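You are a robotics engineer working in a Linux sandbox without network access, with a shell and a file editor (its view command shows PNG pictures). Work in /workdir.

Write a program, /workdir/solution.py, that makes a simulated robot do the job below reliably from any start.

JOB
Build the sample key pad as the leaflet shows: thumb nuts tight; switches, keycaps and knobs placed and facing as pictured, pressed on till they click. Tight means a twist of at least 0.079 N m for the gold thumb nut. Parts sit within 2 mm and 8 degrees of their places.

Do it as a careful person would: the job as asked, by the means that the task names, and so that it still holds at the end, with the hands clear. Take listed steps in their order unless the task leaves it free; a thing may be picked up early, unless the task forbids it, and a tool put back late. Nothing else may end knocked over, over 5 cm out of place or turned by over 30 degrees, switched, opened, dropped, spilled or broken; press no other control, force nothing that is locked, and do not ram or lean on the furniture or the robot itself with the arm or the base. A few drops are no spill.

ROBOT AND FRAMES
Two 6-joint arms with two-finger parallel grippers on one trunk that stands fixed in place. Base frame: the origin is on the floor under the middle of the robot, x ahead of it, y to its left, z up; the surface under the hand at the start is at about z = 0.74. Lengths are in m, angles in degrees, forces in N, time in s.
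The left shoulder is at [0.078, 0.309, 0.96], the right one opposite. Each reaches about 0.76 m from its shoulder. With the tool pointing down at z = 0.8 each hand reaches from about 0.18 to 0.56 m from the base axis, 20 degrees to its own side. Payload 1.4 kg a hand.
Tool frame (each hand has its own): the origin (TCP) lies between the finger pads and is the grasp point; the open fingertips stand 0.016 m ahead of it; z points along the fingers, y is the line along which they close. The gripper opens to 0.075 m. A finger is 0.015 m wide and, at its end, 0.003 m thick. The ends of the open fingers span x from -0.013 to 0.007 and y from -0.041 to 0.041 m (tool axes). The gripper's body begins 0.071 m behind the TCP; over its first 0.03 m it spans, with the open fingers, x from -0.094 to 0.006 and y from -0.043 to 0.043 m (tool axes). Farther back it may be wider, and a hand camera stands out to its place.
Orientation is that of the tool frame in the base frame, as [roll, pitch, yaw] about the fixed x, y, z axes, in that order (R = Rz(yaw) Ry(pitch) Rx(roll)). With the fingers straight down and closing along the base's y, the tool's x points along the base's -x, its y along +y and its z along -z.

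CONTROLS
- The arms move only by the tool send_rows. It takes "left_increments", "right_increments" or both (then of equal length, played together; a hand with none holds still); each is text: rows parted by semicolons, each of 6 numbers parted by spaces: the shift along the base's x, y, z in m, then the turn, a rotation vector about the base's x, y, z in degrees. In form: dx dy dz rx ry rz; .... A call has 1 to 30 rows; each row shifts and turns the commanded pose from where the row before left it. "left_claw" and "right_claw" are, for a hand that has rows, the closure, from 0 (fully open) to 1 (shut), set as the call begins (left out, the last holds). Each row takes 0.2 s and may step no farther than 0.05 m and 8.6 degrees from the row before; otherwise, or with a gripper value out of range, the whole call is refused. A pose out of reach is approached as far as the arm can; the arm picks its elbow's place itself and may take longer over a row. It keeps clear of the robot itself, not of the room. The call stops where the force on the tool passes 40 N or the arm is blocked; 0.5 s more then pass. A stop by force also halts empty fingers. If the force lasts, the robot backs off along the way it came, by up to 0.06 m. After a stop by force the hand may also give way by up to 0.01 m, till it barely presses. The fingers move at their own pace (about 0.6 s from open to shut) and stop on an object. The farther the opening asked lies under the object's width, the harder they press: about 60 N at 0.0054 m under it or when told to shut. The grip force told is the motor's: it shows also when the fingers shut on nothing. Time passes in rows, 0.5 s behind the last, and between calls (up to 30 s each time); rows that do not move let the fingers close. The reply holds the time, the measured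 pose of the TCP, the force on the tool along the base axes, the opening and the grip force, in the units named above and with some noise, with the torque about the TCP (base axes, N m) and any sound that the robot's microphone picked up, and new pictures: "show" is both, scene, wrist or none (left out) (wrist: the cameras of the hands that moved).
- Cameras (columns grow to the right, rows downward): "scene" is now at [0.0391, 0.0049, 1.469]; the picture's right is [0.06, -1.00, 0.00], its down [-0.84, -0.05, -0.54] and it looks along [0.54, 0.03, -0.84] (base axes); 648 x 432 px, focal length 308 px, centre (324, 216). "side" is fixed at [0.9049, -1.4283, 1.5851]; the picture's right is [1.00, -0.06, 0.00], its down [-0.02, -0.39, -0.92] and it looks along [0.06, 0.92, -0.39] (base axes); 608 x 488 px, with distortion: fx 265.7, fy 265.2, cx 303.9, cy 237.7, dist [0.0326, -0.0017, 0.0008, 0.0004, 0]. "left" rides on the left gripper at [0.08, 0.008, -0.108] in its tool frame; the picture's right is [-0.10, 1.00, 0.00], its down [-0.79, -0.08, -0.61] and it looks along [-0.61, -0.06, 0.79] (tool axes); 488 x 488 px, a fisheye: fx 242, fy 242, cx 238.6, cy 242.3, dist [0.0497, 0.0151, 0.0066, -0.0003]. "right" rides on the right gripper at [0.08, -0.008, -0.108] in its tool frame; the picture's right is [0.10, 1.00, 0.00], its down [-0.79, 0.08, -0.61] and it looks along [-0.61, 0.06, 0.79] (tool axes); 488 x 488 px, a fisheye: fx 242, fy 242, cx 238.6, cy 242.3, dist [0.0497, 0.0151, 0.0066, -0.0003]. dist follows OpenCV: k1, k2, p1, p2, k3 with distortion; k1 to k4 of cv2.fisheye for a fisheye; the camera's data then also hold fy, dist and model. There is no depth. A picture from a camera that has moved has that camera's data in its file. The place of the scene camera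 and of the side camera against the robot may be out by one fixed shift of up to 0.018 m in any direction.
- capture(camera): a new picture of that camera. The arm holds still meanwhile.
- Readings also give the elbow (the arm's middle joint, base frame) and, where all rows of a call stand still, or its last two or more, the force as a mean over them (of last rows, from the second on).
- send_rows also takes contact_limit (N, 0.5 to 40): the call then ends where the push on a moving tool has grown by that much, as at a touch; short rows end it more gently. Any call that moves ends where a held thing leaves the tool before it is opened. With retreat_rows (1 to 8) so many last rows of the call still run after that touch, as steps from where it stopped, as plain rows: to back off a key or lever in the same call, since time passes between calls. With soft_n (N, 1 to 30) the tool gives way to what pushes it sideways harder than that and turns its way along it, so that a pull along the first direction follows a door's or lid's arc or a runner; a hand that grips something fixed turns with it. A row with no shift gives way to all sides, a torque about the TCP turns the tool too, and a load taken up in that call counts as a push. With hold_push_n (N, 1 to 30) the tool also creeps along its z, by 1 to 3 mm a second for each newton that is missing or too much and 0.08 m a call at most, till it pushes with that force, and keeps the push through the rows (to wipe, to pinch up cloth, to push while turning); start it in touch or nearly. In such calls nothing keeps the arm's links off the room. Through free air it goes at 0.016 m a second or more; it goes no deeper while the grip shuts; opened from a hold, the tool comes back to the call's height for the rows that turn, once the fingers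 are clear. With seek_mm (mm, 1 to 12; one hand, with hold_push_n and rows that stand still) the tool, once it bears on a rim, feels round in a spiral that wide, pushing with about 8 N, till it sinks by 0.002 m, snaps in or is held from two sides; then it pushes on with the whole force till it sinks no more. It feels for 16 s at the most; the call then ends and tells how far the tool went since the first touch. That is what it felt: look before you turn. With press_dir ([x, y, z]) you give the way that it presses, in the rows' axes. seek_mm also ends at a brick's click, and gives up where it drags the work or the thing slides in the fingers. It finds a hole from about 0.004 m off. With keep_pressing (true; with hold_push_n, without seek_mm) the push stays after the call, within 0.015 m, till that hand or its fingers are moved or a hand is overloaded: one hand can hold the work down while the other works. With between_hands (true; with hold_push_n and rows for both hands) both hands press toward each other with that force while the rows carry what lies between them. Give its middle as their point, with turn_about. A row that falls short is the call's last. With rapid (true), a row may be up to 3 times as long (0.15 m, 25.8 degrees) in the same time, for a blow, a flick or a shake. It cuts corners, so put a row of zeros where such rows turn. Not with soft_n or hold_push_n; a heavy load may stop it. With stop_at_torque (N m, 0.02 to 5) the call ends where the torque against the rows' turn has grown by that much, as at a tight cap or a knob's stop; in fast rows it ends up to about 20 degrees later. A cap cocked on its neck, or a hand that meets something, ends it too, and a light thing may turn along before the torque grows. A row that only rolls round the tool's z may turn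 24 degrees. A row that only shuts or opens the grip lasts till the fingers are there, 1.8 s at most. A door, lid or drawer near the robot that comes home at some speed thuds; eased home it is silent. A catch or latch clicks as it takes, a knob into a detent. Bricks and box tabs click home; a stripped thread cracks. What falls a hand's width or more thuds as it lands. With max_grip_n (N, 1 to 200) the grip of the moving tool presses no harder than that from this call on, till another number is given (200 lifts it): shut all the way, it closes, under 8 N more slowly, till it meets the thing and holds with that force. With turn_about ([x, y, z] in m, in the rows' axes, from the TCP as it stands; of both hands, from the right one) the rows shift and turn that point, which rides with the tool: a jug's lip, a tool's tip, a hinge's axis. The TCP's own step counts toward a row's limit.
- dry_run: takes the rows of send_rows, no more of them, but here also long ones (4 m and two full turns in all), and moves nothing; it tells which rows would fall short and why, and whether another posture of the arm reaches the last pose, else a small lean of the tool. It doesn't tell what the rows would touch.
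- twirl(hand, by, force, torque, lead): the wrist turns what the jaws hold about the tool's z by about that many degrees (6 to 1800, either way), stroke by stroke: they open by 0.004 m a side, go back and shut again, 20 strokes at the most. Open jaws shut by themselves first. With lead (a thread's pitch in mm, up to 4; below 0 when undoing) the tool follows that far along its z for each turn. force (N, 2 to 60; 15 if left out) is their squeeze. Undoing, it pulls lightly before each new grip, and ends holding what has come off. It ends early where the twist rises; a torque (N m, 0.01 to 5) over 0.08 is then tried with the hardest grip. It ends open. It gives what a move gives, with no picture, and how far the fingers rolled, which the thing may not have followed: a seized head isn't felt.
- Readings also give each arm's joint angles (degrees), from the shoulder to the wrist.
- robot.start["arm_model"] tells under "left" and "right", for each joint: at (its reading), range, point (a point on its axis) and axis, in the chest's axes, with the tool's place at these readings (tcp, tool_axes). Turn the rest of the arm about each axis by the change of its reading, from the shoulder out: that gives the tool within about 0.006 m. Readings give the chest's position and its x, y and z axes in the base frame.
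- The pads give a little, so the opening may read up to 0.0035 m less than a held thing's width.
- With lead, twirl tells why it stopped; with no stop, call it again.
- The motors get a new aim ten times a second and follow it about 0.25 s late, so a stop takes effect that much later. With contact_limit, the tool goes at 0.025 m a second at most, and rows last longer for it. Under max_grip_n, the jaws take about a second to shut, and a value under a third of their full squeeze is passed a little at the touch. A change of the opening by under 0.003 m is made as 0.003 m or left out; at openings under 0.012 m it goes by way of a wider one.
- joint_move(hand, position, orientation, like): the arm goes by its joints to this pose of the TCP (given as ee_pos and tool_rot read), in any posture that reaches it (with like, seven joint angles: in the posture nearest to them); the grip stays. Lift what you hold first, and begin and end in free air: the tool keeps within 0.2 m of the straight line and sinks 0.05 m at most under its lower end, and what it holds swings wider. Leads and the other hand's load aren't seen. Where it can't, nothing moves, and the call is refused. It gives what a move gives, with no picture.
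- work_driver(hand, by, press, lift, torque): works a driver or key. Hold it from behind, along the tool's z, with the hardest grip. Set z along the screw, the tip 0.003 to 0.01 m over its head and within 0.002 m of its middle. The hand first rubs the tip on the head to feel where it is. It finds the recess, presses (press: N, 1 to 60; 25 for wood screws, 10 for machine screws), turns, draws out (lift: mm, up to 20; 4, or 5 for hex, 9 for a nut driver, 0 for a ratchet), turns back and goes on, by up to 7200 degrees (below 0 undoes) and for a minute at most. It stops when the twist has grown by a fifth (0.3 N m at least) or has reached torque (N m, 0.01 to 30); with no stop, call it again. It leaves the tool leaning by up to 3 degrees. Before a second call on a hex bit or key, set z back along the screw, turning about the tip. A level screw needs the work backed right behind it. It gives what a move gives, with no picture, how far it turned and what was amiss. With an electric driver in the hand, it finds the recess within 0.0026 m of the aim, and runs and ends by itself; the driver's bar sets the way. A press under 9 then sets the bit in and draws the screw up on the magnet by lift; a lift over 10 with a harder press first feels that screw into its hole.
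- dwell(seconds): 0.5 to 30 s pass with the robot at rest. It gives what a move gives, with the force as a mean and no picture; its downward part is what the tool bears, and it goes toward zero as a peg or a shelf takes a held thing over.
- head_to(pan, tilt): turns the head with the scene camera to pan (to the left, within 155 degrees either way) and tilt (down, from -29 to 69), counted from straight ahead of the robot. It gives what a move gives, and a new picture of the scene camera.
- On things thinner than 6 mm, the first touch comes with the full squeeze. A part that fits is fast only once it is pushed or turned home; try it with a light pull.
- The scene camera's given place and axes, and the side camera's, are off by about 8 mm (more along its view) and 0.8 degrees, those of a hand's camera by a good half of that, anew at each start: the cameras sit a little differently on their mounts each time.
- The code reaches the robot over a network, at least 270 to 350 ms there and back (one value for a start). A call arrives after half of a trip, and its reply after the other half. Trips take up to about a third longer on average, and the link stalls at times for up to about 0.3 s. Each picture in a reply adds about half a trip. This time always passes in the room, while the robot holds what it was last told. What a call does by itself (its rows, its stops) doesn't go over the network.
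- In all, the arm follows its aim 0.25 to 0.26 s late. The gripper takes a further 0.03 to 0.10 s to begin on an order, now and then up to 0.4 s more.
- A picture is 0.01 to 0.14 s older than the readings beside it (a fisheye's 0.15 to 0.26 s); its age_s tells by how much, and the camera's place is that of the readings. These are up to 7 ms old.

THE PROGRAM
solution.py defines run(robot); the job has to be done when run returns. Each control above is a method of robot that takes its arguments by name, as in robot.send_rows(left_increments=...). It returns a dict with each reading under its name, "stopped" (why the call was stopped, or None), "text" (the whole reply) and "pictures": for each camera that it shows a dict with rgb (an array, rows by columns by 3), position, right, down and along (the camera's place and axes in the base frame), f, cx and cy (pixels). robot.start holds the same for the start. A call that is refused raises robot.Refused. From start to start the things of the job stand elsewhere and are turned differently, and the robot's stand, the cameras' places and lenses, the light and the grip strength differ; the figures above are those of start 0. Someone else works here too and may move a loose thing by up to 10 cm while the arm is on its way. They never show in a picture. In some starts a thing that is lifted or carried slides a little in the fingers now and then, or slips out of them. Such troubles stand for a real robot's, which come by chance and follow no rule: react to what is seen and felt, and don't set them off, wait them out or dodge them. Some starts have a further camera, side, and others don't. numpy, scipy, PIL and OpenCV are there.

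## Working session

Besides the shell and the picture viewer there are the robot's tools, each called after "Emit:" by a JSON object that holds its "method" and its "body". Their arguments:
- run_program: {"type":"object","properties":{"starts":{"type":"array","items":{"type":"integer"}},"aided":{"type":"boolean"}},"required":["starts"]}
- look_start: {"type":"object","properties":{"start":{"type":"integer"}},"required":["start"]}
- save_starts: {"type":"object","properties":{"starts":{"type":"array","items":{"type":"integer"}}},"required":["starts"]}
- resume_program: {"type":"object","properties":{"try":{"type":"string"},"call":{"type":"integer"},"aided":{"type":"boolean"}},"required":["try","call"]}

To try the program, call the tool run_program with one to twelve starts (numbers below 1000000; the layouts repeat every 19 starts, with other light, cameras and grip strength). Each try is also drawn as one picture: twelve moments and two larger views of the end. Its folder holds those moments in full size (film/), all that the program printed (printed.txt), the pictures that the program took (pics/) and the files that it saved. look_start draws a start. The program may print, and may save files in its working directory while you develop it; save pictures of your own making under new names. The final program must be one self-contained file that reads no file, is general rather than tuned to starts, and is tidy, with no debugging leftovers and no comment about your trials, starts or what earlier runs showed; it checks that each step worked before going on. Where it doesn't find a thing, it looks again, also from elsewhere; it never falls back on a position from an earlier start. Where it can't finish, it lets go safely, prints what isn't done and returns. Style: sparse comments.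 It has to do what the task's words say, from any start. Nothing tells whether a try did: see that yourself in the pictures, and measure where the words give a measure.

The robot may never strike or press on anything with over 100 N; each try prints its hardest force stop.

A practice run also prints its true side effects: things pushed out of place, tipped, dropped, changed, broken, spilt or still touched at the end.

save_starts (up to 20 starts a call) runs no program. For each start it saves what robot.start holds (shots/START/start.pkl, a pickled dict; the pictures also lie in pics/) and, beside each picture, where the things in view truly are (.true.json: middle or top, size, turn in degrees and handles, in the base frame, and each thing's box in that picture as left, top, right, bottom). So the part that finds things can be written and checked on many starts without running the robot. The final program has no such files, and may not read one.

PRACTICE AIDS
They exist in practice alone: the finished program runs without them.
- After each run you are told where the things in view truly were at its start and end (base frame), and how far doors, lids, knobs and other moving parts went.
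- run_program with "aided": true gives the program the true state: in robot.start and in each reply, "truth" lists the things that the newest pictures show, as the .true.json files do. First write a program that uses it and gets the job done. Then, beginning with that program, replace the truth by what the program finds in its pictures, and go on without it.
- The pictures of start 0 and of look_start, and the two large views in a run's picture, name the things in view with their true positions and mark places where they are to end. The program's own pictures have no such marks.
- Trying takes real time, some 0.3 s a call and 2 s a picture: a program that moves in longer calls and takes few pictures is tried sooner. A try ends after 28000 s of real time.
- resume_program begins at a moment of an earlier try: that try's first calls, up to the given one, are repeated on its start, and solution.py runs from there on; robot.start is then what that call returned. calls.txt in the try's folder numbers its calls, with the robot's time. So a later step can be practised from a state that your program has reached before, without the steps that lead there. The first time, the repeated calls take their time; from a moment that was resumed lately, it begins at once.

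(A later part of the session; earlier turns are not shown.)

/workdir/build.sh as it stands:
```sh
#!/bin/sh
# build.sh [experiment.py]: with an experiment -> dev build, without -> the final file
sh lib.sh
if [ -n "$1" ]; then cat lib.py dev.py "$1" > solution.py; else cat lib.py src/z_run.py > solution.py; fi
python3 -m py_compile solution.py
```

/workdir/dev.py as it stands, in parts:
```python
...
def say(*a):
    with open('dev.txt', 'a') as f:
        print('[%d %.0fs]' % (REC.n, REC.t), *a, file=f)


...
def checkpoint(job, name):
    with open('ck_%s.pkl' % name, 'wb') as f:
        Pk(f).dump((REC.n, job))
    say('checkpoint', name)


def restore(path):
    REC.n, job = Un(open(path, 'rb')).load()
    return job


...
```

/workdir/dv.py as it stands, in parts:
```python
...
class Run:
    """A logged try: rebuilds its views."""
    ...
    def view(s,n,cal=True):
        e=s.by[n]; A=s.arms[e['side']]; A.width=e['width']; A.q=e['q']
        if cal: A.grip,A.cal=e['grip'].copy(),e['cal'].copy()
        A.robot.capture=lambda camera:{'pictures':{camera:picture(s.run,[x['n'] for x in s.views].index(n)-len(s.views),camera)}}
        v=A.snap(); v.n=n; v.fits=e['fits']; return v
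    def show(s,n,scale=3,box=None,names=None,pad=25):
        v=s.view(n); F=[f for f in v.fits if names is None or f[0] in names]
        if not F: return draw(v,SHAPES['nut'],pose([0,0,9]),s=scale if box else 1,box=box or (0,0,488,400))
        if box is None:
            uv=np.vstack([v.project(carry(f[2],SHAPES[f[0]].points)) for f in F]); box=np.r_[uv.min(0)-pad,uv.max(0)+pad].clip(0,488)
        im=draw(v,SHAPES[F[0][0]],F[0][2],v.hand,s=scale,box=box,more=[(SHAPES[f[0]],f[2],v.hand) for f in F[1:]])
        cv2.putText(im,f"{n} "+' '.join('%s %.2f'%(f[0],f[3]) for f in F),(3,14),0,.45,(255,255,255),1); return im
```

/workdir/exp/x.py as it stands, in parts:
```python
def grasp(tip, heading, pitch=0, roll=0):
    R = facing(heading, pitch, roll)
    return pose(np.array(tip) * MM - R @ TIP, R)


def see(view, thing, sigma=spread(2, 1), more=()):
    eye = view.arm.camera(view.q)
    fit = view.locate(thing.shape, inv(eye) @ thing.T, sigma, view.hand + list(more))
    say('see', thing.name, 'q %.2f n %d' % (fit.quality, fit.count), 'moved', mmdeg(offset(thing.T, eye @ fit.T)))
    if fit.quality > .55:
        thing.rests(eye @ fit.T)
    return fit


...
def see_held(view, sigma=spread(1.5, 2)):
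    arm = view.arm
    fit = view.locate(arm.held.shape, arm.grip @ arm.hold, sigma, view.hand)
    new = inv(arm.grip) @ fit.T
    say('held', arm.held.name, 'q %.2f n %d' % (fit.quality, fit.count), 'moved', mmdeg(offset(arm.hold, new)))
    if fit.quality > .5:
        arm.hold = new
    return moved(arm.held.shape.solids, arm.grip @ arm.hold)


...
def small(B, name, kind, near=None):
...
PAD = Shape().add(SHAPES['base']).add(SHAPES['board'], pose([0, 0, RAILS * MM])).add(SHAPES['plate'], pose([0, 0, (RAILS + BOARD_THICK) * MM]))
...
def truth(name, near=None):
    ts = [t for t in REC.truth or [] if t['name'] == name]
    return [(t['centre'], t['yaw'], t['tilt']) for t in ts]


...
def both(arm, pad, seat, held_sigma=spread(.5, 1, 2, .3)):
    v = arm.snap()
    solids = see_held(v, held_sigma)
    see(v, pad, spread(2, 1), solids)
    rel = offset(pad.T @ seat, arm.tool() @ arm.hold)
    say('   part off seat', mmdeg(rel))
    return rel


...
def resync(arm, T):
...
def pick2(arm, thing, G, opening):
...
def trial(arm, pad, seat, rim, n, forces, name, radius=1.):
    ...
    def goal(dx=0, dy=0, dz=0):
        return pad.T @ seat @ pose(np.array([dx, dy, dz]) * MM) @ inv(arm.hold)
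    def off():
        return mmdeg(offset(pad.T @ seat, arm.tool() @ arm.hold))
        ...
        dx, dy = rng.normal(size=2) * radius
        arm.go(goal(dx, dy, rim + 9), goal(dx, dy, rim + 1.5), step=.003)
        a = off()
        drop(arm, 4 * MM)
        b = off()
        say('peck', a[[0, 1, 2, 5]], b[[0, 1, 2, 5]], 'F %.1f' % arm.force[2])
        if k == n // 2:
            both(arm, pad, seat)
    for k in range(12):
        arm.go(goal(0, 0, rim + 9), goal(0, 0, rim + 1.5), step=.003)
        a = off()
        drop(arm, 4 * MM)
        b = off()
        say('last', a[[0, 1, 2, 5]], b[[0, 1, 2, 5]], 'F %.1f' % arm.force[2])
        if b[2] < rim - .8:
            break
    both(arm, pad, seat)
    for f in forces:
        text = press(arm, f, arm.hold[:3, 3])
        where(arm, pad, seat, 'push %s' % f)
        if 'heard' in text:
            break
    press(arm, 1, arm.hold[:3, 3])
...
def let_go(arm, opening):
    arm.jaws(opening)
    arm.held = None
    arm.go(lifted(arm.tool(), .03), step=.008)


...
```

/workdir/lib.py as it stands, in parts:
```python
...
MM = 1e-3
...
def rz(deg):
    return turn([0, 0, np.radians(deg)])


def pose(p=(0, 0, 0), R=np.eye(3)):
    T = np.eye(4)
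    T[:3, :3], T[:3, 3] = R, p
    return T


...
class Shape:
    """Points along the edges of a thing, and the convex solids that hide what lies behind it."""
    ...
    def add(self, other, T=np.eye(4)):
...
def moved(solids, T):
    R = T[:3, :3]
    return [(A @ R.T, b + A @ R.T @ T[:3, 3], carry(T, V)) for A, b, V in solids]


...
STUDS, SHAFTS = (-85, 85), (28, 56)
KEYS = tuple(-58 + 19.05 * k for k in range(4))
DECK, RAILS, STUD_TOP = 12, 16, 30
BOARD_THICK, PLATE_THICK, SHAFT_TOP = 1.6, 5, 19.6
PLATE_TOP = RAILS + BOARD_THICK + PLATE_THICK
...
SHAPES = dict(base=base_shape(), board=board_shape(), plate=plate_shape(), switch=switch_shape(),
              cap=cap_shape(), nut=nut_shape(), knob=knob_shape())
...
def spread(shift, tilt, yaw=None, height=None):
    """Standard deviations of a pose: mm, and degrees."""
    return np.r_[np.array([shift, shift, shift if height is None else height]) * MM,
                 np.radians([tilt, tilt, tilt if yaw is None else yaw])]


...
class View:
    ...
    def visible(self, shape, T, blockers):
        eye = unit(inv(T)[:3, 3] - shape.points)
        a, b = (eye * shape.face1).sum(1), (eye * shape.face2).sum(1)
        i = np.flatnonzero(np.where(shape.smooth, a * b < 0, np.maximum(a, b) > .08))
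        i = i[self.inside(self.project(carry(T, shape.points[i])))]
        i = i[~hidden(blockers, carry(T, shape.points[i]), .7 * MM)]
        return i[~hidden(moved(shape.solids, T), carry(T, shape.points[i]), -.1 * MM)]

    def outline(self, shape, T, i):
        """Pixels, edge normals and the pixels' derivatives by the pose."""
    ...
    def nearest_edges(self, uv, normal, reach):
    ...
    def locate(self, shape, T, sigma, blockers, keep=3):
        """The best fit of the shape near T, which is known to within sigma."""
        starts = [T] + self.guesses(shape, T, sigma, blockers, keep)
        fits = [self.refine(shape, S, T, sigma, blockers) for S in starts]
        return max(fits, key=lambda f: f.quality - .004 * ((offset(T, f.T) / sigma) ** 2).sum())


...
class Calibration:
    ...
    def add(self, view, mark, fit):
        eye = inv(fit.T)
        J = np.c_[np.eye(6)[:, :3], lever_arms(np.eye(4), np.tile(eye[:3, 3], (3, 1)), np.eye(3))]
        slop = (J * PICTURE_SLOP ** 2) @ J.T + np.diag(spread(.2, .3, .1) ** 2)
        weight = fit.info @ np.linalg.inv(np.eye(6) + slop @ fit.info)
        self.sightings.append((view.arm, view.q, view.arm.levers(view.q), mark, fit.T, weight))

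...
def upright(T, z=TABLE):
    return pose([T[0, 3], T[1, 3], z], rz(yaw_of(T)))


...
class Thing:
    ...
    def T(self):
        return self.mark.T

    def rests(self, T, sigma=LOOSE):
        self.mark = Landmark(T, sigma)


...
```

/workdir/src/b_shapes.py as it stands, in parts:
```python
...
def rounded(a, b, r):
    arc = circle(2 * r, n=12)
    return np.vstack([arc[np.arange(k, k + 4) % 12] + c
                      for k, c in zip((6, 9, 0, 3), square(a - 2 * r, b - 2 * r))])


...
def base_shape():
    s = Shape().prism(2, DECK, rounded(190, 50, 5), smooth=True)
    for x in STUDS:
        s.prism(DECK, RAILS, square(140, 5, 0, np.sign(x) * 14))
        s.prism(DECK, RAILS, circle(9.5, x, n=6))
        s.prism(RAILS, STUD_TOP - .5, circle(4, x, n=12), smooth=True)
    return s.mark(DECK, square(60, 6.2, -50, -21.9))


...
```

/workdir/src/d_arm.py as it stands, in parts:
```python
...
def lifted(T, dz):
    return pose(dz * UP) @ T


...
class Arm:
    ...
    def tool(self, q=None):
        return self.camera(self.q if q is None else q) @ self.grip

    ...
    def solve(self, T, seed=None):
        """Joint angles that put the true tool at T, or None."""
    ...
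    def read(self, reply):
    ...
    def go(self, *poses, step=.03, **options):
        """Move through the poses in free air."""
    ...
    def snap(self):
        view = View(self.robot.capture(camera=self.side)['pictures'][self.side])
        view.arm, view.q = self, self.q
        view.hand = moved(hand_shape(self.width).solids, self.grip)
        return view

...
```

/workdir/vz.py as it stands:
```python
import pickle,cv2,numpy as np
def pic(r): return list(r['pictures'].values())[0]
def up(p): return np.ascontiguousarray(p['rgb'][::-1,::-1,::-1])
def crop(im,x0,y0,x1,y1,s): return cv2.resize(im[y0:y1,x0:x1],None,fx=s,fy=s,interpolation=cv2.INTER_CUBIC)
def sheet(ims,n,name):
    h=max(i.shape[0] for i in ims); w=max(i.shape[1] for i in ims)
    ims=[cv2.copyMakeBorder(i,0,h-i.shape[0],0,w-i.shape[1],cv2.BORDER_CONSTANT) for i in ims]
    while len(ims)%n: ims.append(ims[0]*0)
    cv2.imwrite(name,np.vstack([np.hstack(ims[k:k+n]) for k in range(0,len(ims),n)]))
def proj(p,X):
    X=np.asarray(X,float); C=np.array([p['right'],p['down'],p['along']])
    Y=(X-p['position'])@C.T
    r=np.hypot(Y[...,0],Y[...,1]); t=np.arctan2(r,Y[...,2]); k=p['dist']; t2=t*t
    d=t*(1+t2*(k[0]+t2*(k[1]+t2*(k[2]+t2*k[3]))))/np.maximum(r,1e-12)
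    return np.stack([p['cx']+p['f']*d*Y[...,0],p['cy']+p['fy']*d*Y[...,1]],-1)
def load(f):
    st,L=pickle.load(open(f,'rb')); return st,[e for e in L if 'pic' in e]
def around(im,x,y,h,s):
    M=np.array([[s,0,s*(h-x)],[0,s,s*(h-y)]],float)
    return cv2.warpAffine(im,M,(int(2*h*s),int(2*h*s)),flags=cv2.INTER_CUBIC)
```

Emit:
{"method": "resume_program", "body": {"try": "020_start0", "call": 248, "aided": true}}

```text
start 0: the program ran to its end; ended at 620 s after 74 calls; force stops 0; side effects: none; picture: runs/021_start0/film.png
truly, at the start (base frame, m): key pad base middle [0.454, 0.014, 0.755], turned -9.0 degrees; key pad board middle [0.417, 0.297, 0.752], turned -115.0 degrees; switch plate middle [0.582, 0.289, 0.758], turned -89.0 degrees; gold thumb nut middle [0.418, -0.159, 0.747], turned 106.0 degrees; plain silver knob middle [0.54, -0.168, 0.748], turned -33.0 degrees; gold thumb nut middle [0.605, -0.203, 0.747], turned -24.0 degrees; plain silver knob middle [0.396, -0.222, 0.748], turned -45.0 degrees; red key switch middle [0.69, -0.264, 0.748], turned -80.0 degrees; brown key switch middle [0.584, -0.06, 0.748], turned 172.0 degrees; blue key switch middle [0.351, -0.207, 0.748], turned 69.0 degrees; yellow key switch middle [0.682, -0.153, 0.748], turned 113.0 degrees; white back keycap middle [0.667, 0.056, 0.745], turned 68.0 degrees; green play keycap middle [0.518, 0.192, 0.745], turned -55.0 degrees; orange pause keycap middle [0.607, 0.101, 0.745], turned -157.0 degrees; grey skip keycap middle [0.485, -0.274, 0.745], turned 59.0 degrees; corroded grey battery middle [0.61, -0.46, 0.766], turned -90.0 degrees
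truly, at the end (base frame, m): key pad base middle [0.292, 0.028, 0.755], turned -90.0 degrees; key pad board middle [0.292, 0.028, 0.766], turned -90.0 degrees; switch plate middle [0.291, 0.028, 0.76], turned -90.0 degrees; gold thumb nut middle [0.418, -0.159, 0.747], turned 106.0 degrees; plain silver knob middle [0.54, -0.168, 0.748], turned -33.0 degrees; gold thumb nut middle [0.605, -0.203, 0.747], turned -24.0 degrees; plain silver knob middle [0.396, -0.222, 0.748], turned -45.0 degrees; red key switch middle [0.69, -0.264, 0.748], turned -80.0 degrees; brown key switch middle [0.584, -0.06, 0.748], turned 172.0 degrees; blue key switch middle [0.291, 0.047, 0.766], turned 90.0 degrees; yellow key switch middle [0.682, -0.153, 0.748], turned 113.0 degrees; white back keycap middle [0.667, 0.056, 0.745], turned 68.0 degrees; green play keycap middle [0.518, 0.192, 0.745], turned -55.0 degrees; orange pause keycap middle [0.607, 0.101, 0.745], turned -157.0 degrees; grey skip keycap middle [0.291, 0.047, 0.775], turned 90.0 degrees
calls 322 pictures 12 sim 619.3 real 298
```

```bash
cd /workdir && cat runs/021_start0/dev.txt | cut -c1-200
```

```text
[250 480s] see pad q 0.68 n 702 moved [ 1.57  1.32  1.47 -0.85 -0.69  0.06]
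[259 500s] [[ 0.53 -1.98 -0.22]] [-0.6 -1.1  4.1]
[261 503s] 5 [[ 2.08 -2.7   0.18]] [ 0.7  0.3 10. ] [0.0, -0.02, -0.05]
[262 505s] 8 [[ 2.61 -2.88  0.5 ]] [-0.2 -0.1 12.3] [0.0, 0.0, 0.01]
[263 507s] 11 [[ 2.42 -2.63  0.8 ]] [-0.1  0.8 15.7] [-0.02, -0.04, 0.0]
[264 509s] 14 [[ 2.33 -2.53  1.22]] [-0.1  0.2 19.7] [-0.02, -0.03, -0.04]
[265 511s]    >> send_rows heard: snap
[265 511s] 17 [[ 2.94 -2.99  2.14]] [ 0.5  0.5 21.8] [-0.01, -0.11, 0.0]
[266 513s] [[ 1.79 -2.62  0.93]] [0.7 0.1 5.7]
[268 514s] [([0.291, 0.047, 0.766], 90.0, 0)] [([0.291, 0.028, 0.76], -90.0, 0)]
[268 514s] checkpoint sw
[270 520s] see grey skip keycap q 0.59 n 140 moved [-7.73  1.95 -0.72  0.07  0.06 -0.22]
[272 523s] see grey skip keycap q 0.69 n 140 moved [ 0.23  0.09 -0.72 -0.09  0.09 -0.45]
[272 523s] at grasp [3.77 2.43 3.34] [-1.4  0.6  4.1]
[273 526s] at grasp [2.1  1.13 3.63] [-0.5  1.2  4.7]
[274 529s] at grasp [2.63 2.22 3.28] [-0.1  0.5  4.3]
[275 531s] at grasp [0.17 0.81 3.45] [0.3 1.2 3.9]
[276 533s] gripped 0.017 59.7 [[0.22 1.33 3.3 ]] [-1.6 -0.3  2.2]
[276 533s] hold [ 1.24  0.    3.31 -0.48 -0.28 -0.06]
[278 535s] held grey skip keycap q 0.88 n 102 moved [ 0.77 -0.11 -0.07 -0.67  1.15 -0.14]
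[278 535s] hold [ 2.01 -0.11  3.24 -1.15  0.87 -0.21]
[280 540s] held grey skip keycap q 0.84 n 102 moved [-0.03 -0.05 -0.03 -0.26  0.44 -0.12]
[280 540s] see pad q 0.59 n 678 moved [ 1.11 -0.1   1.41 -1.2  -0.27  0.05]
[280 540s]    part off seat [ 2.01  6.    3.7  -0.68  0.45 -0.02]
[282 542s] held grey skip keycap q 0.84 n 99 moved [ 0.02 -0.08 -0.03 -0.34  0.12 -0.29]
[282 542s] see pad q 0.69 n 673 moved [-0.48  0.51 -3.16 -1.85  0.85 -0.23]
[282 542s]    part off seat [ 1.13  6.46  5.64 -1.43  0.9   0.2 ]
[284 546s] peck [-0.41  0.87  2.64  0.52] [-0.68  0.78  2.39  0.42] F 6.9
[286 551s] peck [-0.03 -0.18  2.84  0.02] [-0.26 -0.09  2.4  -0.09] F 7.7
[288 555s] peck [0.59 1.41 2.79 0.25] [0.61 1.7  2.31 0.3 ] F 5.7
[290 559s] peck [-0.83  0.76  3.08  0.13] [-1.08  0.73  2.65  0.23] F 6.1
[292 563s] peck [-0.37  1.19  3.03  0.12] [0.05 1.41 2.45 0.08] F 7.4
[294 567s] peck [-0.13  1.13  2.89  0.11] [-0.73  0.78  2.51  0.07] F 8.4
[296 572s] peck [-0.71  0.29  2.86  0.19] [-1.04  0.29  2.53  0.22] F 7.5
[298 576s] peck [0.09 1.6  2.6  0.14] [-0.24  1.78  2.23  0.16] F 7.6
[299 576s] held grey skip keycap q 0.87 n 99 moved [ 0.02 -0.   -0.   -0.21  0.03 -0.02]
[299 576s] see pad q 0.71 n 606 moved [-0.4  -0.08 -0.27  2.14 -0.15  0.5 ]
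[299 576s]    part off seat [-0.69  0.37  2.59  2.08  0.19 -0.35]
[301 581s] peck [-0.09  0.56  3.08  0.3 ] [-0.42  0.62  2.66  0.08] F 6.7
[303 585s] peck [-1.25 -0.37  3.23  0.13] [-1.32 -0.34  2.75  0.12] F 7.1
[305 590s] peck [0.21 0.6  3.06 0.13] [-0.74  0.15  2.63 -0.  ] F 7.2
[307 594s] peck [-0.09  1.19  3.24  0.08] [-0.04  1.2   2.72 -0.02] F 7.0
[309 598s] peck [-1.45 -0.88  3.13  0.22] [-1.57 -0.66  2.83  0.22] F 7.4
[311 602s] peck [-0.57  0.73  3.17  0.19] [-0.49  1.03  2.75  0.28] F 7.1
[313 606s] last [-0.7  -0.15  3.26  0.03] [-0.94 -0.14  2.77  0.08] F 7.0
[314 606s] held grey skip keycap q 0.87 n 99 moved [ 0.01  0.03  0.02  0.16 -0.1   0.06]
[314 606s] see pad q 0.65 n 608 moved [0.22 0.56 0.25 0.23 0.03 0.05]
[314 606s]    part off seat [-0.69  0.3   2.53  0.42  0.1   0.09]
[315 609s]    push 5 [-0.55  0.57  2.15  0.37 -0.03  0.11] F [ 0.8  1.5 11.4] T [0.01, -0.03, 0.03] w 17.0
[316 611s]    push 8 [-0.65  0.48  1.84  0.47 -0.02  0.29] F [-0.7  0.2 13.2] T [0.05, 0.01, 0.0] w 17.0
[317 613s]    >> send_rows heard: snap
[317 613s]    push 11 [-0.45  0.84  0.84  0.36 -0.03  0.33] F [ 0.4  1.  15. ] T [-0.02, -0.1, 0.0] w 17.0
[319 615s] held grey skip keycap q 0.86 n 99 moved [ 0.   -0.02 -0.09  0.09  0.16 -0.13]
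[319 615s] see pad q 0.61 n 614 moved [-0.14 -0.62  0.13 -0.37 -0.14  0.15]
[319 615s]    part off seat [-0.54 -0.07  1.31 -0.2  -0.    0.18]
[319 615s] [([0.292, 0.047, 0.775], 91.0, 3)] [([0.291, 0.028, 0.76], -90.0, 0)]
[322 619s] [([0.291, 0.047, 0.775], 90.0, 0)]
[322 619s] checkpoint cap
```

```bash
cd /workdir
cat > exp/e1.py <<'E'


def main(robot):
    B, pad = restore('/workdir/runs/021_start0/ck_cap.pkl')
    arm = B.arms[1]
    resync(arm, lifted(arm.tool(), .02))
    pad.rests(upright(pad.T))
    t = small(B, 'plain silver knob', 'knob', [.396, -.222])
    t.rests(pose(t.T[:3, 3], rz(60)))
    pick2(arm, t, grasp([0, 0, 5], 0), .032)
    seat = pose(np.array([SHAFTS[0], 0, 24.6]) * MM, rz(180))
    trial(arm, pad, seat, 11, 14, (5, 8, 11, 14, 18, 22, 26, 30), 'plain silver knob')
    let_go(arm, .028)
    arm.snap()
    say(truth('plain silver knob'))
    checkpoint((B, pad), 'knob')
    t = small(B, 'gold thumb nut', 'nut', [.418, -.159])
    t.rests(pose(t.T[:3, 3], rz(30)))
    pick2(arm, t, grasp([0, 0, 5], 0), .03)
    seat = pose(np.array([STUDS[1], 0, PLATE_TOP]) * MM, rz(220))
    trial(arm, pad, seat, 7.4, 20, (), 'gold thumb nut')
    checkpoint((B, pad, seat), 'nut')
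E
cat exp/h1.py exp/h2.py exp/e1.py > exp/x.py && sh build.sh exp/x.py
```

```text
(no output)
```

Emit:
{"method": "resume_program", "body": {"try": "021_start0", "call": 322, "aided": true}}

```text
start 0: the program ran to its end; ended at 894 s after 139 calls; force stops 0; side effects: wkey nut0 is still touched; picture: runs/022_start0/film.png
truly, at the start (base frame, m): key pad base middle [0.454, 0.014, 0.755], turned -9.0 degrees; key pad board middle [0.417, 0.297, 0.752], turned -115.0 degrees; switch plate middle [0.582, 0.289, 0.758], turned -89.0 degrees; gold thumb nut middle [0.418, -0.159, 0.747], turned 106.0 degrees; plain silver knob middle [0.54, -0.168, 0.748], turned -33.0 degrees; gold thumb nut middle [0.605, -0.203, 0.747], turned -24.0 degrees; plain silver knob middle [0.396, -0.222, 0.748], turned -45.0 degrees; red key switch middle [0.69, -0.264, 0.748], turned -80.0 degrees; brown key switch middle [0.584, -0.06, 0.748], turned 172.0 degrees; blue key switch middle [0.351, -0.207, 0.748], turned 69.0 degrees; yellow key switch middle [0.682, -0.153, 0.748], turned 113.0 degrees; white back keycap middle [0.667, 0.056, 0.745], turned 68.0 degrees; green play keycap middle [0.518, 0.192, 0.745], turned -55.0 degrees; orange pause keycap middle [0.607, 0.101, 0.745], turned -157.0 degrees; grey skip keycap middle [0.485, -0.274, 0.745], turned 59.0 degrees; corroded grey battery middle [0.61, -0.46, 0.766], turned -90.0 degrees
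truly, at the end (base frame, m): key pad base middle [0.292, 0.028, 0.755], turned -90.0 degrees; key pad board middle [0.292, 0.028, 0.766], turned -90.0 degrees; switch plate middle [0.291, 0.028, 0.76], turned -90.0 degrees; gold thumb nut middle [0.288, -0.056, 0.777], turned -154.0 degrees; plain silver knob middle [0.54, -0.168, 0.748], turned -33.0 degrees; plain silver knob middle [0.287, -0.015, 0.772], turned -38.0 degrees; brown key switch middle [0.584, -0.06, 0.748], turned 172.0 degrees; blue key switch middle [0.291, 0.047, 0.766], turned 90.0 degrees; yellow key switch middle [0.682, -0.153, 0.748], turned 113.0 degrees; white back keycap middle [0.667, 0.056, 0.745], turned 68.0 degrees; green play keycap middle [0.518, 0.192, 0.745], turned -55.0 degrees; orange pause keycap middle [0.607, 0.101, 0.745], turned -157.0 degrees; grey skip keycap middle [0.291, 0.047, 0.775], turned 90.0 degrees
calls 461 pictures 17 sim 892.9 real 556
```

```bash
cd /workdir && cat runs/022_start0/dev.txt | cut -c1-200
```

```text
[323 621s] resync [-0.02 -1.08 -0.21  0.12 -0.02 -0.01]
[325 625s] see plain silver knob q 0.63 n 107 moved [-5.67  2.86 -0.81  0.01 -0.   -0.88]
[327 628s] see plain silver knob q 0.51 n 108 moved [-0.03 -0.08 -0.78 -0.01  0.07 -0.03]
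[327 628s] at grasp [1.63 0.11 0.88] [0.1 0.7 0.7]
[328 630s] gripped 0.0165 60.1 [[ 1.84 -0.46  0.89]] [-0.7  0.2  0.6]
[328 630s] hold [ 0.57  0.    0.91 -0.52 -0.24  0.15]
[330 632s] held plain silver knob q 0.70 n 57 moved [0.2  0.05 0.01 0.27 1.3  0.  ]
[330 632s] hold [ 0.77  0.05  0.92 -0.24  1.06  0.14]
[332 636s] held plain silver knob q 0.83 n 57 moved [-0.04 -0.09 -0.14 -0.39  0.54 -0.  ]
[332 636s] see pad q 0.54 n 653 moved [ 1.07  0.14  1.63 -1.17 -1.23 -0.28]
[332 636s]    part off seat [ 0.79  2.3  20.72 -0.17  0.33  0.31]
[334 638s] held plain silver knob q 0.83 n 57 moved [ 0.06 -0.01 -0.1  -0.2   0.1  -0.  ]
[334 638s] see pad q 0.53 n 561 moved [ 1.21  2.16  0.29  1.85 -0.12 -0.72]
[334 638s]    part off seat [-1.53  1.2  13.83  0.16  0.32  0.21]
[336 643s] peck [ 0.01  2.04 12.82 -0.2 ] [-0.33  1.55 10.59 -0.19] F 4.5
[338 647s] peck [-1.57 -0.51 11.13  0.  ] [-1.38 -0.71 10.63  0.  ] F 4.8
[340 652s] peck [ 0.76  1.71 12.24 -0.1 ] [-0.31  2.25 10.72 -0.1 ] F 4.6
[342 656s] peck [-1.38 -0.35 13.04  0.  ] [-2.91  0.61 10.52  0.01] F 3.8
[344 660s] peck [ 0.35  0.72 12.42 -0.12] [-0.67  1.47 10.4  -0.11] F 3.9
[346 664s] peck [-0.32  0.97 11.58  0.12] [-1.62  0.72 10.45  0.01] F 4.3
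[348 668s] peck [-1.58 -0.94 12.74 -0.19] [-1.86  0.33 10.52 -0.08] F 3.9
[350 672s] peck [-0.62  0.74 12.66 -0.01] [-1.16  1.07 10.35  0.11] F 4.1
[351 672s] held plain silver knob q 0.80 n 57 moved [ 0.17 -0.08 -0.   -0.16 -0.15  0.  ]
[351 672s] see pad q 0.54 n 573 moved [-0.42 -0.41  2.39 -2.15 -0.31 -0.33]
[351 672s]    part off seat [-0.99  0.99 10.35 -0.3   0.18  0.11]
[353 677s] peck [-0.83 -0.85 13.9  -0.1 ] [-2.41 -0.04 10.44 -0.11] F 4.0
[355 682s] peck [-0.92  0.15 11.3   0.12] [-1.42  0.51 10.34  0.12] F 3.9
[357 686s] peck [-0.08 -0.51 12.43 -0.21] [-1.04  0.01 10.09 -0.19] F 5.6
[359 690s] peck [ 0.44  0.21 12.65  0.01] [-0.59  1.38 10.39  0.03] F 3.7
[361 694s] peck [-2.13 -2.14 13.33 -0.19] [-3.54 -1.33 10.19  0.22] F 4.6
[363 698s] peck [-1.17 -0.06 11.64 -0.09] [-1.91  0.59 10.25  0.  ] F 4.3
[365 702s] last [-1.17  0.36 13.8  -0.07] [-2.39  1.77 10.16  0.01] F 3.4
[366 702s] held plain silver knob q 0.78 n 57 moved [ 0.28  0.2   0.08  0.31 -0.7   0.  ]
[366 702s] see pad q 0.51 n 534 moved [ 0.25  1.1  -0.23  2.16 -0.21 -0.53]
[366 702s]    part off seat [-2.12  1.96 10.25  0.73 -0.26  0.01]
[367 706s]    push 5 [-2.05  2.19 10.03  0.83 -0.15  0.02] F [-0.5 -0.6  6.8] T [0.02, 0.01, 0.02] w 16.5
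[368 708s]    push 8 [-2.27  2.19  9.84  0.85 -0.16 -0.05] F [-0.1  0.8 11.3] T [0.06, -0.03, 0.01] w 16.5
[369 710s]    push 11 [-2.2   2.43  9.72  0.9  -0.07  0.03] F [ 0.1  0.8 13. ] T [0.04, -0.1, -0.02] w 16.5
[370 712s]    push 14 [-2.99  2.    9.5   1.   -0.03 -0.1 ] F [-1.  -0.9 16.4] T [0.06, -0.09, -0.03] w 16.5
[371 714s]    push 18 [-2.63  2.55  9.4   1.03  0.02 -0.  ] F [-0.1  0.  20.7] T [0.04, -0.11, -0.01] w 16.5
[372 716s]    push 22 [-2.86  2.58  9.16  1.14  0.16 -0.01] F [-0.2 -0.3 24.2] T [0.1, -0.12, -0.01] w 16.5
[373 718s]    push 26 [-4.23  3.33  8.44  1.29  0.36 -0.03] F [-0.4  0.3 28.6] T [0.08, -0.07, 0.03] w 16.5
[374 720s]    push 30 [-6.32  4.44  5.1   1.64  0.86 -0.  ] F [ 0.1  0.1 30.8] T [0.11, -0.14, 0.01] w 16.5
[376 722s] held plain silver knob q 0.79 n 57 moved [ 0.1   0.01  0.04 -0.08 -0.33  0.  ]
[376 722s] see pad q 0.52 n 575 moved [ 0.11  0.46  2.41 -2.13 -0.13 -0.5 ]
[376 722s]    part off seat [-2.82  1.69 10.32  0.78 -0.25  0.02]
[376 722s] [([0.289, -0.003, 0.784], -15.0, 1)] [([0.291, 0.028, 0.76], -90.0, 0)]
[379 726s] [([0.286, -0.015, 0.772], -37.0, 90)]
[379 726s] checkpoint knob
[381 731s] see gold thumb nut q 0.78 n 73 moved [-5.47 -0.75 -0.74 -0.01  0.02  0.34]
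[383 735s] see gold thumb nut q 0.73 n 73 moved [ 0.14  0.96  0.1  -0.14  0.08 -0.33]
[383 735s] at grasp [ 0.68  1.42 -1.23] [0.1 0.4 0.9]
[384 738s] at grasp [ 0.44  0.28 -0.94] [-0.2 -0.8  0.6]
[385 740s] at grasp [-1.28 -0.02 -1.02] [0.9 0.4 0.5]
[386 743s] at grasp [2.67 0.91 1.5 ] [-0.9 -0.1  0. ]
[387 744s] gripped 0.0127 60.3 [[2.14 1.21 1.39]] [ 1.1  0.3 -0.4]
[387 744s] hold [ 2.48  0.    1.41 -0.2  -0.36  0.06]
[389 746s] held gold thumb nut q 0.62 n 31 moved [ 0.46 -0.04 -0.15 -0.13 -0.43 -0.  ]
[389 746s] hold [ 2.94 -0.04  1.26 -0.34 -0.79  0.06]
[391 752s] held gold thumb nut q 0.52 n 31 moved [-0.07 -0.05  0.05 -0.28  0.23 -0.  ]
[391 752s] see pad q 0.47 n 783 moved [-0.8   1.85 -1.48 -1.17  0.61 -0.64]
[391 752s]    part off seat [-1.57  0.32 17.26  0.12  0.56  0.16]
[393 755s] held gold thumb nut q 0.40 n 31 moved [-0.   -0.03  0.02 -0.11  0.17 -0.  ]
[393 755s] see pad q 0.48 n 721 moved [-0.13  2.69 -1.21 -1.09  0.86 -0.81]
[393 755s]    part off seat [-0.39  0.28 10.55  0.25 -0.04  0.05]
[395 759s] peck [ 0.17  1.03  8.95 -0.04] [-0.26  2.55  7.54  0.  ] F 4.5
[397 764s] peck [0.68 1.15 7.55 0.26] [0.54 1.   7.36 0.35] F 5.9
[399 768s] peck [ 0.36  1.14  8.28 -0.15] [ 0.31  2.1   7.34 -0.04] F 5.3
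[401 772s] peck [-0.04  2.61  7.98  0.25] [-0.44  2.87  7.56  0.28] F 4.7
[403 776s] peck [ 0.86  0.43  7.86 -0.15] [ 1.14  0.72  7.55 -0.06] F 4.8
[405 780s] peck [-0.01  1.92  8.18 -0.14] [-0.32  1.97  7.27 -0.1 ] F 4.4
[407 784s] peck [-0.82  0.63  8.37  0.26] [-1.1   1.28  7.26  0.34] F 5.0
[409 788s] peck [-0.46  1.17  8.07 -0.1 ] [-0.53  2.42  7.42 -0.17] F 4.9
[411 793s] peck [0.17 0.47 8.37 0.26] [0.14 1.21 7.15 0.39] F 5.6
[413 797s] peck [-1.77  0.24  9.16 -0.18] [-1.51  1.1   7.33 -0.24] F 6.1
[415 801s] peck [0.13 0.87 8.19 0.03] [0.27 1.53 7.5  0.06] F 4.9
[416 801s] held gold thumb nut q 0.37 n 31 moved [ 0.12 -0.01  0.02 -0.53 -0.07 -0.  ]
[416 801s] see pad q 0.45 n 661 moved [-0.94  1.34 -1.24 -0.94  0.72 -0.61]
[416 801s]    part off seat [0.27 1.53 7.5  0.56 0.16 0.06]
[418 806s] peck [ 1.53  2.51  8.86 -0.14] [ 1.57  3.36  7.31 -0.11] F 4.7
[420 810s] peck [-3.56 -0.56  8.29  0.06] [-4.09  0.37  7.24  0.04] F 5.9
[422 814s] peck [ 0.14  0.76  8.06 -0.13] [ 0.39  1.93  7.25 -0.06] F 4.9
[424 818s] peck [-0.47  0.99  8.58  0.24] [-0.93  1.86  7.44  0.23] F 5.7
[426 823s] peck [ 2.12 -0.16  7.43  0.02] [ 2.26 -0.    7.29  0.15] F 6.4
[428 827s] peck [-0.59  4.23  9.12  0.  ] [-1.21  4.62  7.62  0.04] F 4.7
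[430 831s] peck [ 0.51  0.97  8.98 -0.13] [ 0.41  1.54  7.22 -0.08] F 4.2
[432 835s] peck [ 0.33 -0.49  9.    0.26] [-0.43  0.49  7.35  0.26] F 3.4
[434 840s] peck [-0.86  1.43  7.38 -0.14] [-0.55  1.35  7.43 -0.09] F 3.9
[436 844s] last [0.12 0.51 8.5  0.36] [-0.11  1.88  7.22  0.28] F 4.6
[438 848s] last [-0.79  1.93  7.57 -0.14] [-0.3   1.98  7.41 -0.08] F 3.9
[440 852s] last [-0.44  1.79  7.87  0.  ] [-0.14  2.27  7.23  0.16] F 5.0
[442 856s] last [-0.32  0.19  8.77 -0.13] [-0.85  0.98  7.22 -0.12] F 4.8
[444 861s] last [-0.23  0.14  7.18  0.12] [0.25 0.23 7.13 0.21] F 4.9
[446 865s] last [-0.05  2.12  8.83 -0.04] [-0.33  2.78  7.32 -0.28] F 5.8
[448 869s] last [-0.77  1.74  8.1   0.38] [-0.3   1.7   7.06  0.47] F 5.2
[450 873s] last [-0.17  0.58  9.2  -0.12] [-0.46  1.74  7.15 -0.15] F 4.9
[452 877s] last [-0.26  1.32  9.29  0.09] [-0.28  2.53  7.4   0.18] F 3.4
[454 882s] last [ 0.48 -1.27  9.96 -0.04] [-0.38  0.72  7.34  0.05] F 4.4
[456 886s] last [-0.14  0.6   7.36  0.05] [0.01 0.88 7.25 0.13] F 5.6
[458 890s] last [ 0.69 -0.22  8.98  0.16] [0.23 0.93 7.03 0.08] F 5.8
[459 890s] held gold thumb nut q 0.42 n 31 moved [ 0.21  0.04  0.05 -0.55  0.12 -0.  ]
[459 890s] see pad q 0.50 n 696 moved [-0.    3.09 -1.27 -0.83  1.09 -0.88]
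[459 890s]    part off seat [ 0.23  0.93  7.03  0.42 -0.15  0.08]
[461 893s] held gold thumb nut q 0.41 n 31 moved [ 0.22  0.02  0.05 -0.33  0.12  0.  ]
[461 893s] see pad q 0.50 n 693 moved [-0.13  2.54 -1.25 -0.91  1.08 -0.79]
[461 893s]    part off seat [ 0.5   1.1   7.14  0.47 -0.15  0.16]
[461 893s] [([0.288, -0.056, 0.777], -154.0, 0)] [([0.291, 0.028, 0.76], -90.0, 0)]
[461 893s] checkpoint nut
```

```bash
cd /workdir && export OMP_NUM_THREADS=1 OPENBLAS_NUM_THREADS=1 && cat >> dv.py <<'E'
if 'pad' not in SHAPES: SHAPES['pad']=Shape().add(SHAPES['base']).add(SHAPES['board'], pose([0, 0, RAILS * MM])).add(SHAPES['plate'], pose([0, 0, (RAILS + BOARD_THICK) * MM]))
def pack(ims,name='v/a.png',W=1700,H=1300):
    out=np.zeros((H,W,3),np.uint8); x=y=h=0; w=0
    for im in ims:
        im=im[:H,:W]
        if x+im.shape[1]>W: x=0;y+=h;h=0
        if y+im.shape[0]>H: break
        out[y:y+im.shape[0],x:x+im.shape[1]]=im; x+=im.shape[1]; h=max(h,im.shape[0]); w=max(w,x)
    cv2.imwrite(name,out[:y+h,:w])
E
python3 - <<'E'
from dv import *
R=Run('022_start0')
pack([R.show(n,3,pad=5) for n in (334,366,393,459)])
E
```

```text
(no output)
```

View /workdir/v/a.png

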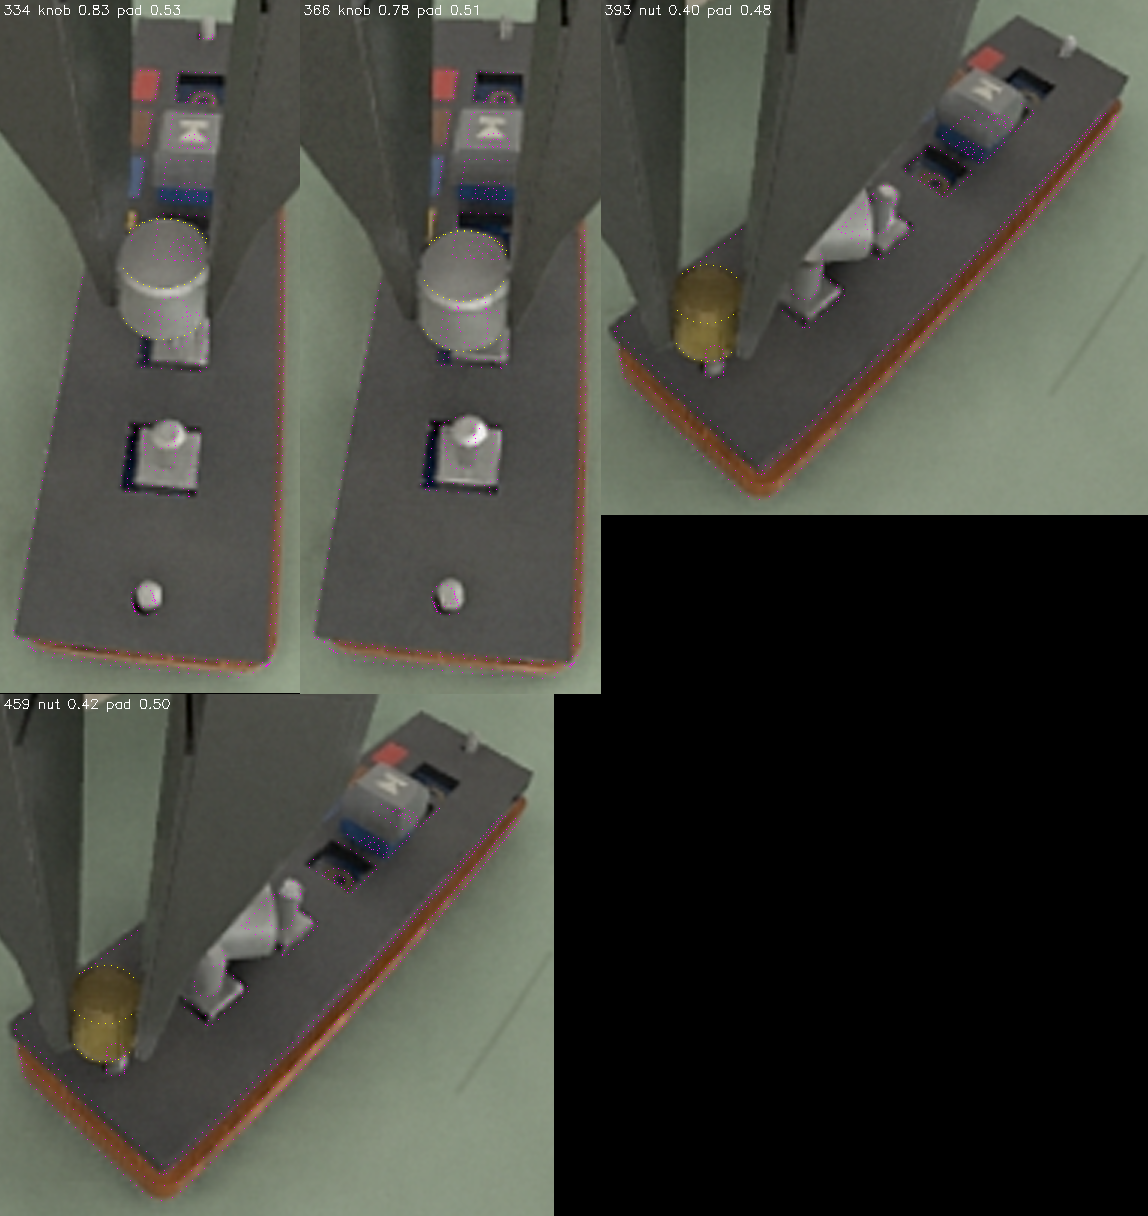

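```bash
cd /workdir && export OMP_NUM_THREADS=1 OPENBLAS_NUM_THREADS=1 && cat > t9.py <<'E'
from dv import *
V=[]
R=Run('017_start0')
for k,n,T in pickle.load(open('runs/017_start0/data.pkl','rb')):
    if k=='stack': V.append((R.view(n),T@pose([0,0,-(RAILS+BOARD_THICK)*MM]),[]))
for run in ('015_start0','018_start0','020_start0','022_start0'):
    R=Run(run)
    for e in R.views:
        F={f[0]:f for f in e['fits']}
        held=[s for k,f in F.items() if k in('nut','knob','switch','cap') for s in moved(SHAPES[k].solids,f[2])]
        if 'pad' in F: T=F['pad'][2]
        elif 'plate' in F and F['plate'][3]>.6: T=F['plate'][2]@pose([0,0,-(RAILS+BOARD_THICK)*MM])
        else: continue
        if run[:3]=='022': held+=moved(SHAPES['cap'].solids,T@pose([KEYS[2]*MM,0,.03]))+moved(SHAPES['switch'].solids,T@pose([KEYS[2]*MM,0,.0186]))
        V.append((R.view(e['n']),T,held))
print(len(V))
A=SHAPES['pad']; hits=np.zeros(len(A.points)); cnt=hits.copy(); rows=[]
out=[]
for v,T,held in V:
    f=v.locate(A,T,spread(2,1),v.hand+held,5); out.append((v,f.T,held))
    i=v.visible(A,f.T,v.hand+held); uv,normal,J=v.outline(A,f.T,i); gap,sure=v.nearest_edges(uv,normal,2.5)
    J=np.einsum('na,nak->nk',normal,J)[:,:3]*MM
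    rows+=list(zip(i,gap,sure,J))
    hits[i]+=sure*np.exp(-.5*(gap/.5)**2); cnt[i]+=1
    print('%.2f'%f.quality,end=' ')
for v,_,_ in out: v.arm.robot=None
pickle.dump([(v,T,h) for v,T,h in out],open('padviews.pkl','wb'))
P=A.points/MM
groups={}
for k,p in enumerate(P):
    z=round(p[2],1); vertical=abs(A.along[k][2])>.5
    if vertical: key=('vert',round(abs(p[0])/10)*10,'lo' if p[2]<12 else 'mid' if p[2]<23 else 'hi')
    else: key=(z,'rimx' if abs(p[0])>92 else 'rimy' if abs(p[1])>21 else 'mark' if p[1]<-12 else 'keys' if -70<p[0]<10 else 'enc' if 10<p[0]<70 else 'stud')
    groups.setdefault(key,[]).append(k)
print()
idx=np.array([r[0] for r in rows]); gap=np.array([r[1] for r in rows]); sure=np.array([r[2] for r in rows]); J=np.array([r[3] for r in rows])
for key,ks in sorted(groups.items(),key=str):
    n=cnt[ks].sum()
    if n>40:
        m=np.isin(idx,ks); p=P[idx[m]]
        out_=np.c_[np.sign(p[:,0])*(key[1]=='rimx'),np.sign(p[:,1])*(key[1]=='rimy'),0*p[:,0]]
        X=np.c_[(J[m]*out_).sum(1),J[m][:,2]]; w=sure[m]
        s=np.linalg.solve((X.T*w)@X+np.eye(2)*3,(X.T*w)@gap[m])
        print(key,int(n),'hit %.2f sure %.2f'%(hits[ks].sum()/n,sure[m].mean()),'out/up',s)
E
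python3 t9.py
```

```text
37
0.71 0.75 0.66 0.75 0.62 0.58 0.74 0.74 0.67 0.67 0.83 0.76 0.67 0.79 0.67 0.75 0.77 0.72 0.73 0.70 0.74 0.79 0.75 0.73 0.58 0.63 0.71 0.58 0.58 0.59 0.58 0.57 0.52 0.52 0.49 0.52 0.53 
('vert', 20, 'mid') 45 hit 0.38 sure 0.95 out/up [0. 0.]
('vert', 30, 'hi') 360 hit 0.47 sure 0.93 out/up [0. 0.]
('vert', 30, 'mid') 156 hit 0.35 sure 0.87 out/up [0. 0.]
('vert', 50, 'hi') 97 hit 0.60 sure 0.93 out/up [ 0. -0.]
('vert', 50, 'mid') 55 hit 0.23 sure 0.98 out/up [ 0. -0.]
('vert', 60, 'hi') 178 hit 0.50 sure 0.89 out/up [ 0. -0.]
('vert', 60, 'mid') 81 hit 0.27 sure 0.85 out/up [0. 0.]
('vert', 80, 'hi') 267 hit 0.67 sure 0.99 out/up [ 0. -0.]
('vert', 80, 'mid') 232 hit 0.54 sure 0.97 out/up [ 0. -0.]
('vert', 90, 'hi') 47 hit 0.78 sure 1.00 out/up [0. 0.]
('vert', 90, 'lo') 176 hit 0.60 sure 0.90 out/up [ 0. -0.]
('vert', 90, 'mid') 116 hit 0.54 sure 0.92 out/up [0. 0.]
(np.float64(12.0), 'rimx') 395 hit 0.43 sure 0.70 out/up [-0.32 -0.47]
(np.float64(12.0), 'rimy') 4219 hit 0.80 sure 0.97 out/up [ 0.13 -0.81]
(np.float64(17.6), 'enc') 179 hit 0.27 sure 1.00 out/up [ 0.   -1.07]
(np.float64(17.6), 'keys') 2095 hit 0.62 sure 0.93 out/up [ 0.   -0.02]
(np.float64(17.6), 'rimx') 354 hit 0.66 sure 0.95 out/up [-0.   -0.48]
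(np.float64(17.6), 'rimy') 950 hit 0.69 sure 0.86 out/up [-0.37 -1.3 ]
(np.float64(17.6), 'stud') 79 hit 0.35 sure 0.94 out/up [0.   1.32]
(np.float64(2.0), 'rimx') 333 hit 0.50 sure 0.86 out/up [-0.67 -1.09]
(np.float64(2.0), 'rimy') 993 hit 0.65 sure 0.94 out/up [-0.42 -0.43]
(np.float64(22.6), 'enc') 1702 hit 0.61 sure 0.98 out/up [0.   0.35]
(np.float64(22.6), 'keys') 2587 hit 0.76 sure 0.92 out/up [0.   0.06]
(np.float64(22.6), 'mark') 1605 hit 0.91 sure 0.99 out/up [0.   0.01]
(np.float64(22.6), 'rimx') 1014 hit 0.67 sure 0.93 out/up [ 0.4  -0.82]
(np.float64(22.6), 'rimy') 4716 hit 0.68 sure 0.95 out/up [ 0.26 -0.62]
(np.float64(22.6), 'stud') 300 hit 0.56 sure 0.98 out/up [0.   0.61]
(np.float64(23.6), 'enc') 1700 hit 0.55 sure 0.95 out/up [ 0.   -0.23]
(np.float64(29.5), 'stud') 616 hit 0.44 sure 0.95 out/up [ 0.   -0.43]
(np.float64(35.1), 'enc') 696 hit 0.56 sure 0.97 out/up [ 0.  -0.2]
```

```bash
cd /workdir && python3 - <<'E'
s=open('src/b_shapes.py').read()
s=s.replace("rounded(190, 50, 5)","rounded(189.4, 49.8, 5)")
open('src/b_shapes.py','w').write(s)
s=open('exp/h1.py').read()
s=s.replace("if fit.quality > .55:","if fit.quality > .45:").replace("if fit.quality > .5:","if fit.quality > .35:")
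open('exp/h1.py','w').write(s)
s=open('exp/h2.py').read()
s=s.replace("see(v, pad, spread(2, 1), solids)","see(v, pad, spread(2, .5, 1), solids)")
s=s.replace("""    for k in range(12):
        arm.go(goal(0, 0, rim + 9)""","""    for k in range(12 if forces else 0):
        arm.go(goal(0, 0, rim + 9)""").replace("if b[2] < rim - .8:","if b[2] < rim - 2:")
open('exp/h2.py','w').write(s)
E
cat > exp/e1.py <<'E'


def main(robot):
    B, pad = restore('/workdir/runs/021_start0/ck_cap.pkl')
    PAD.add(SHAPES['switch'], pose([KEYS[2] * MM, 0, .0186])).add(SHAPES['cap'], pose([KEYS[2] * MM, 0, .03]))
    arm = B.arms[1]
    resync(arm, lifted(arm.tool(), .02))
    pad.rests(upright(pad.T))
    t = small(B, 'plain silver knob', 'knob', [.396, -.222])
    t.rests(pose(t.T[:3, 3], rz(60)))
    pick2(arm, t, grasp([0, 0, 5], 0), .032)
    seat = pose(np.array([SHAFTS[0], 0, 24.6]) * MM, rz(180))
    trial(arm, pad, seat, 10.5, 12, (5, 8, 11, 14, 18, 22, 26), 'plain silver knob', .8)
    let_go(arm, .028)
    arm.snap()
    say(truth('plain silver knob'))
    checkpoint((B, pad), 'knob')
    t = small(B, 'gold thumb nut', 'nut', [.418, -.159])
    t.rests(pose(t.T[:3, 3], rz(30)))
    pick2(arm, t, grasp([0, 0, 5], 0), .03)
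    seat = pose(np.array([STUDS[1], 0, PLATE_TOP]) * MM, rz(220))
    trial(arm, pad, seat, 7.3, 16, (), 'gold thumb nut', .6)
    checkpoint((B, pad, seat), 'nut')
E
cat exp/h1.py exp/h2.py exp/e1.py > exp/x.py && sh build.sh exp/x.py
```

```text
(no output)
```

Emit:
{"method": "resume_program", "body": {"try": "021_start0", "call": 322, "aided": true}}

```text
start 0: the program ran to its end; ended at 857 s after 123 calls; force stops 0; side effects: wkey knob1 on the floor; wkey nut0 is still touched; picture: runs/023_start0/film.png
truly, at the start (base frame, m): key pad base middle [0.454, 0.014, 0.755], turned -9.0 degrees; key pad board middle [0.417, 0.297, 0.752], turned -115.0 degrees; switch plate middle [0.582, 0.289, 0.758], turned -89.0 degrees; gold thumb nut middle [0.418, -0.159, 0.747], turned 106.0 degrees; plain silver knob middle [0.54, -0.168, 0.748], turned -33.0 degrees; gold thumb nut middle [0.605, -0.203, 0.747], turned -24.0 degrees; plain silver knob middle [0.396, -0.222, 0.748], turned -45.0 degrees; red key switch middle [0.69, -0.264, 0.748], turned -80.0 degrees; brown key switch middle [0.584, -0.06, 0.748], turned 172.0 degrees; blue key switch middle [0.351, -0.207, 0.748], turned 69.0 degrees; yellow key switch middle [0.682, -0.153, 0.748], turned 113.0 degrees; white back keycap middle [0.667, 0.056, 0.745], turned 68.0 degrees; green play keycap middle [0.518, 0.192, 0.745], turned -55.0 degrees; orange pause keycap middle [0.607, 0.101, 0.745], turned -157.0 degrees; grey skip keycap middle [0.485, -0.274, 0.745], turned 59.0 degrees; corroded grey battery middle [0.61, -0.46, 0.766], turned -90.0 degrees
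truly, at the end (base frame, m): key pad base middle [0.29, 0.026, 0.755], turned -92.0 degrees; key pad board middle [0.29, 0.026, 0.766], turned -92.0 degrees; switch plate middle [0.289, 0.026, 0.76], turned -92.0 degrees; gold thumb nut middle [0.287, -0.058, 0.774], turned -157.0 degrees; plain silver knob middle [0.54, -0.168, 0.748], turned -33.0 degrees; brown key switch middle [0.584, -0.06, 0.748], turned 172.0 degrees; blue key switch middle [0.29, 0.046, 0.766], turned 88.0 degrees; yellow key switch middle [0.682, -0.153, 0.748], turned 113.0 degrees; white back keycap middle [0.667, 0.056, 0.745], turned 68.0 degrees; green play keycap middle [0.518, 0.192, 0.745], turned -55.0 degrees; orange pause keycap middle [0.607, 0.101, 0.745], turned -157.0 degrees; grey skip keycap middle [0.29, 0.046, 0.775], turned 89.0 degrees
calls 445 pictures 17 sim 856.3 real 536
```

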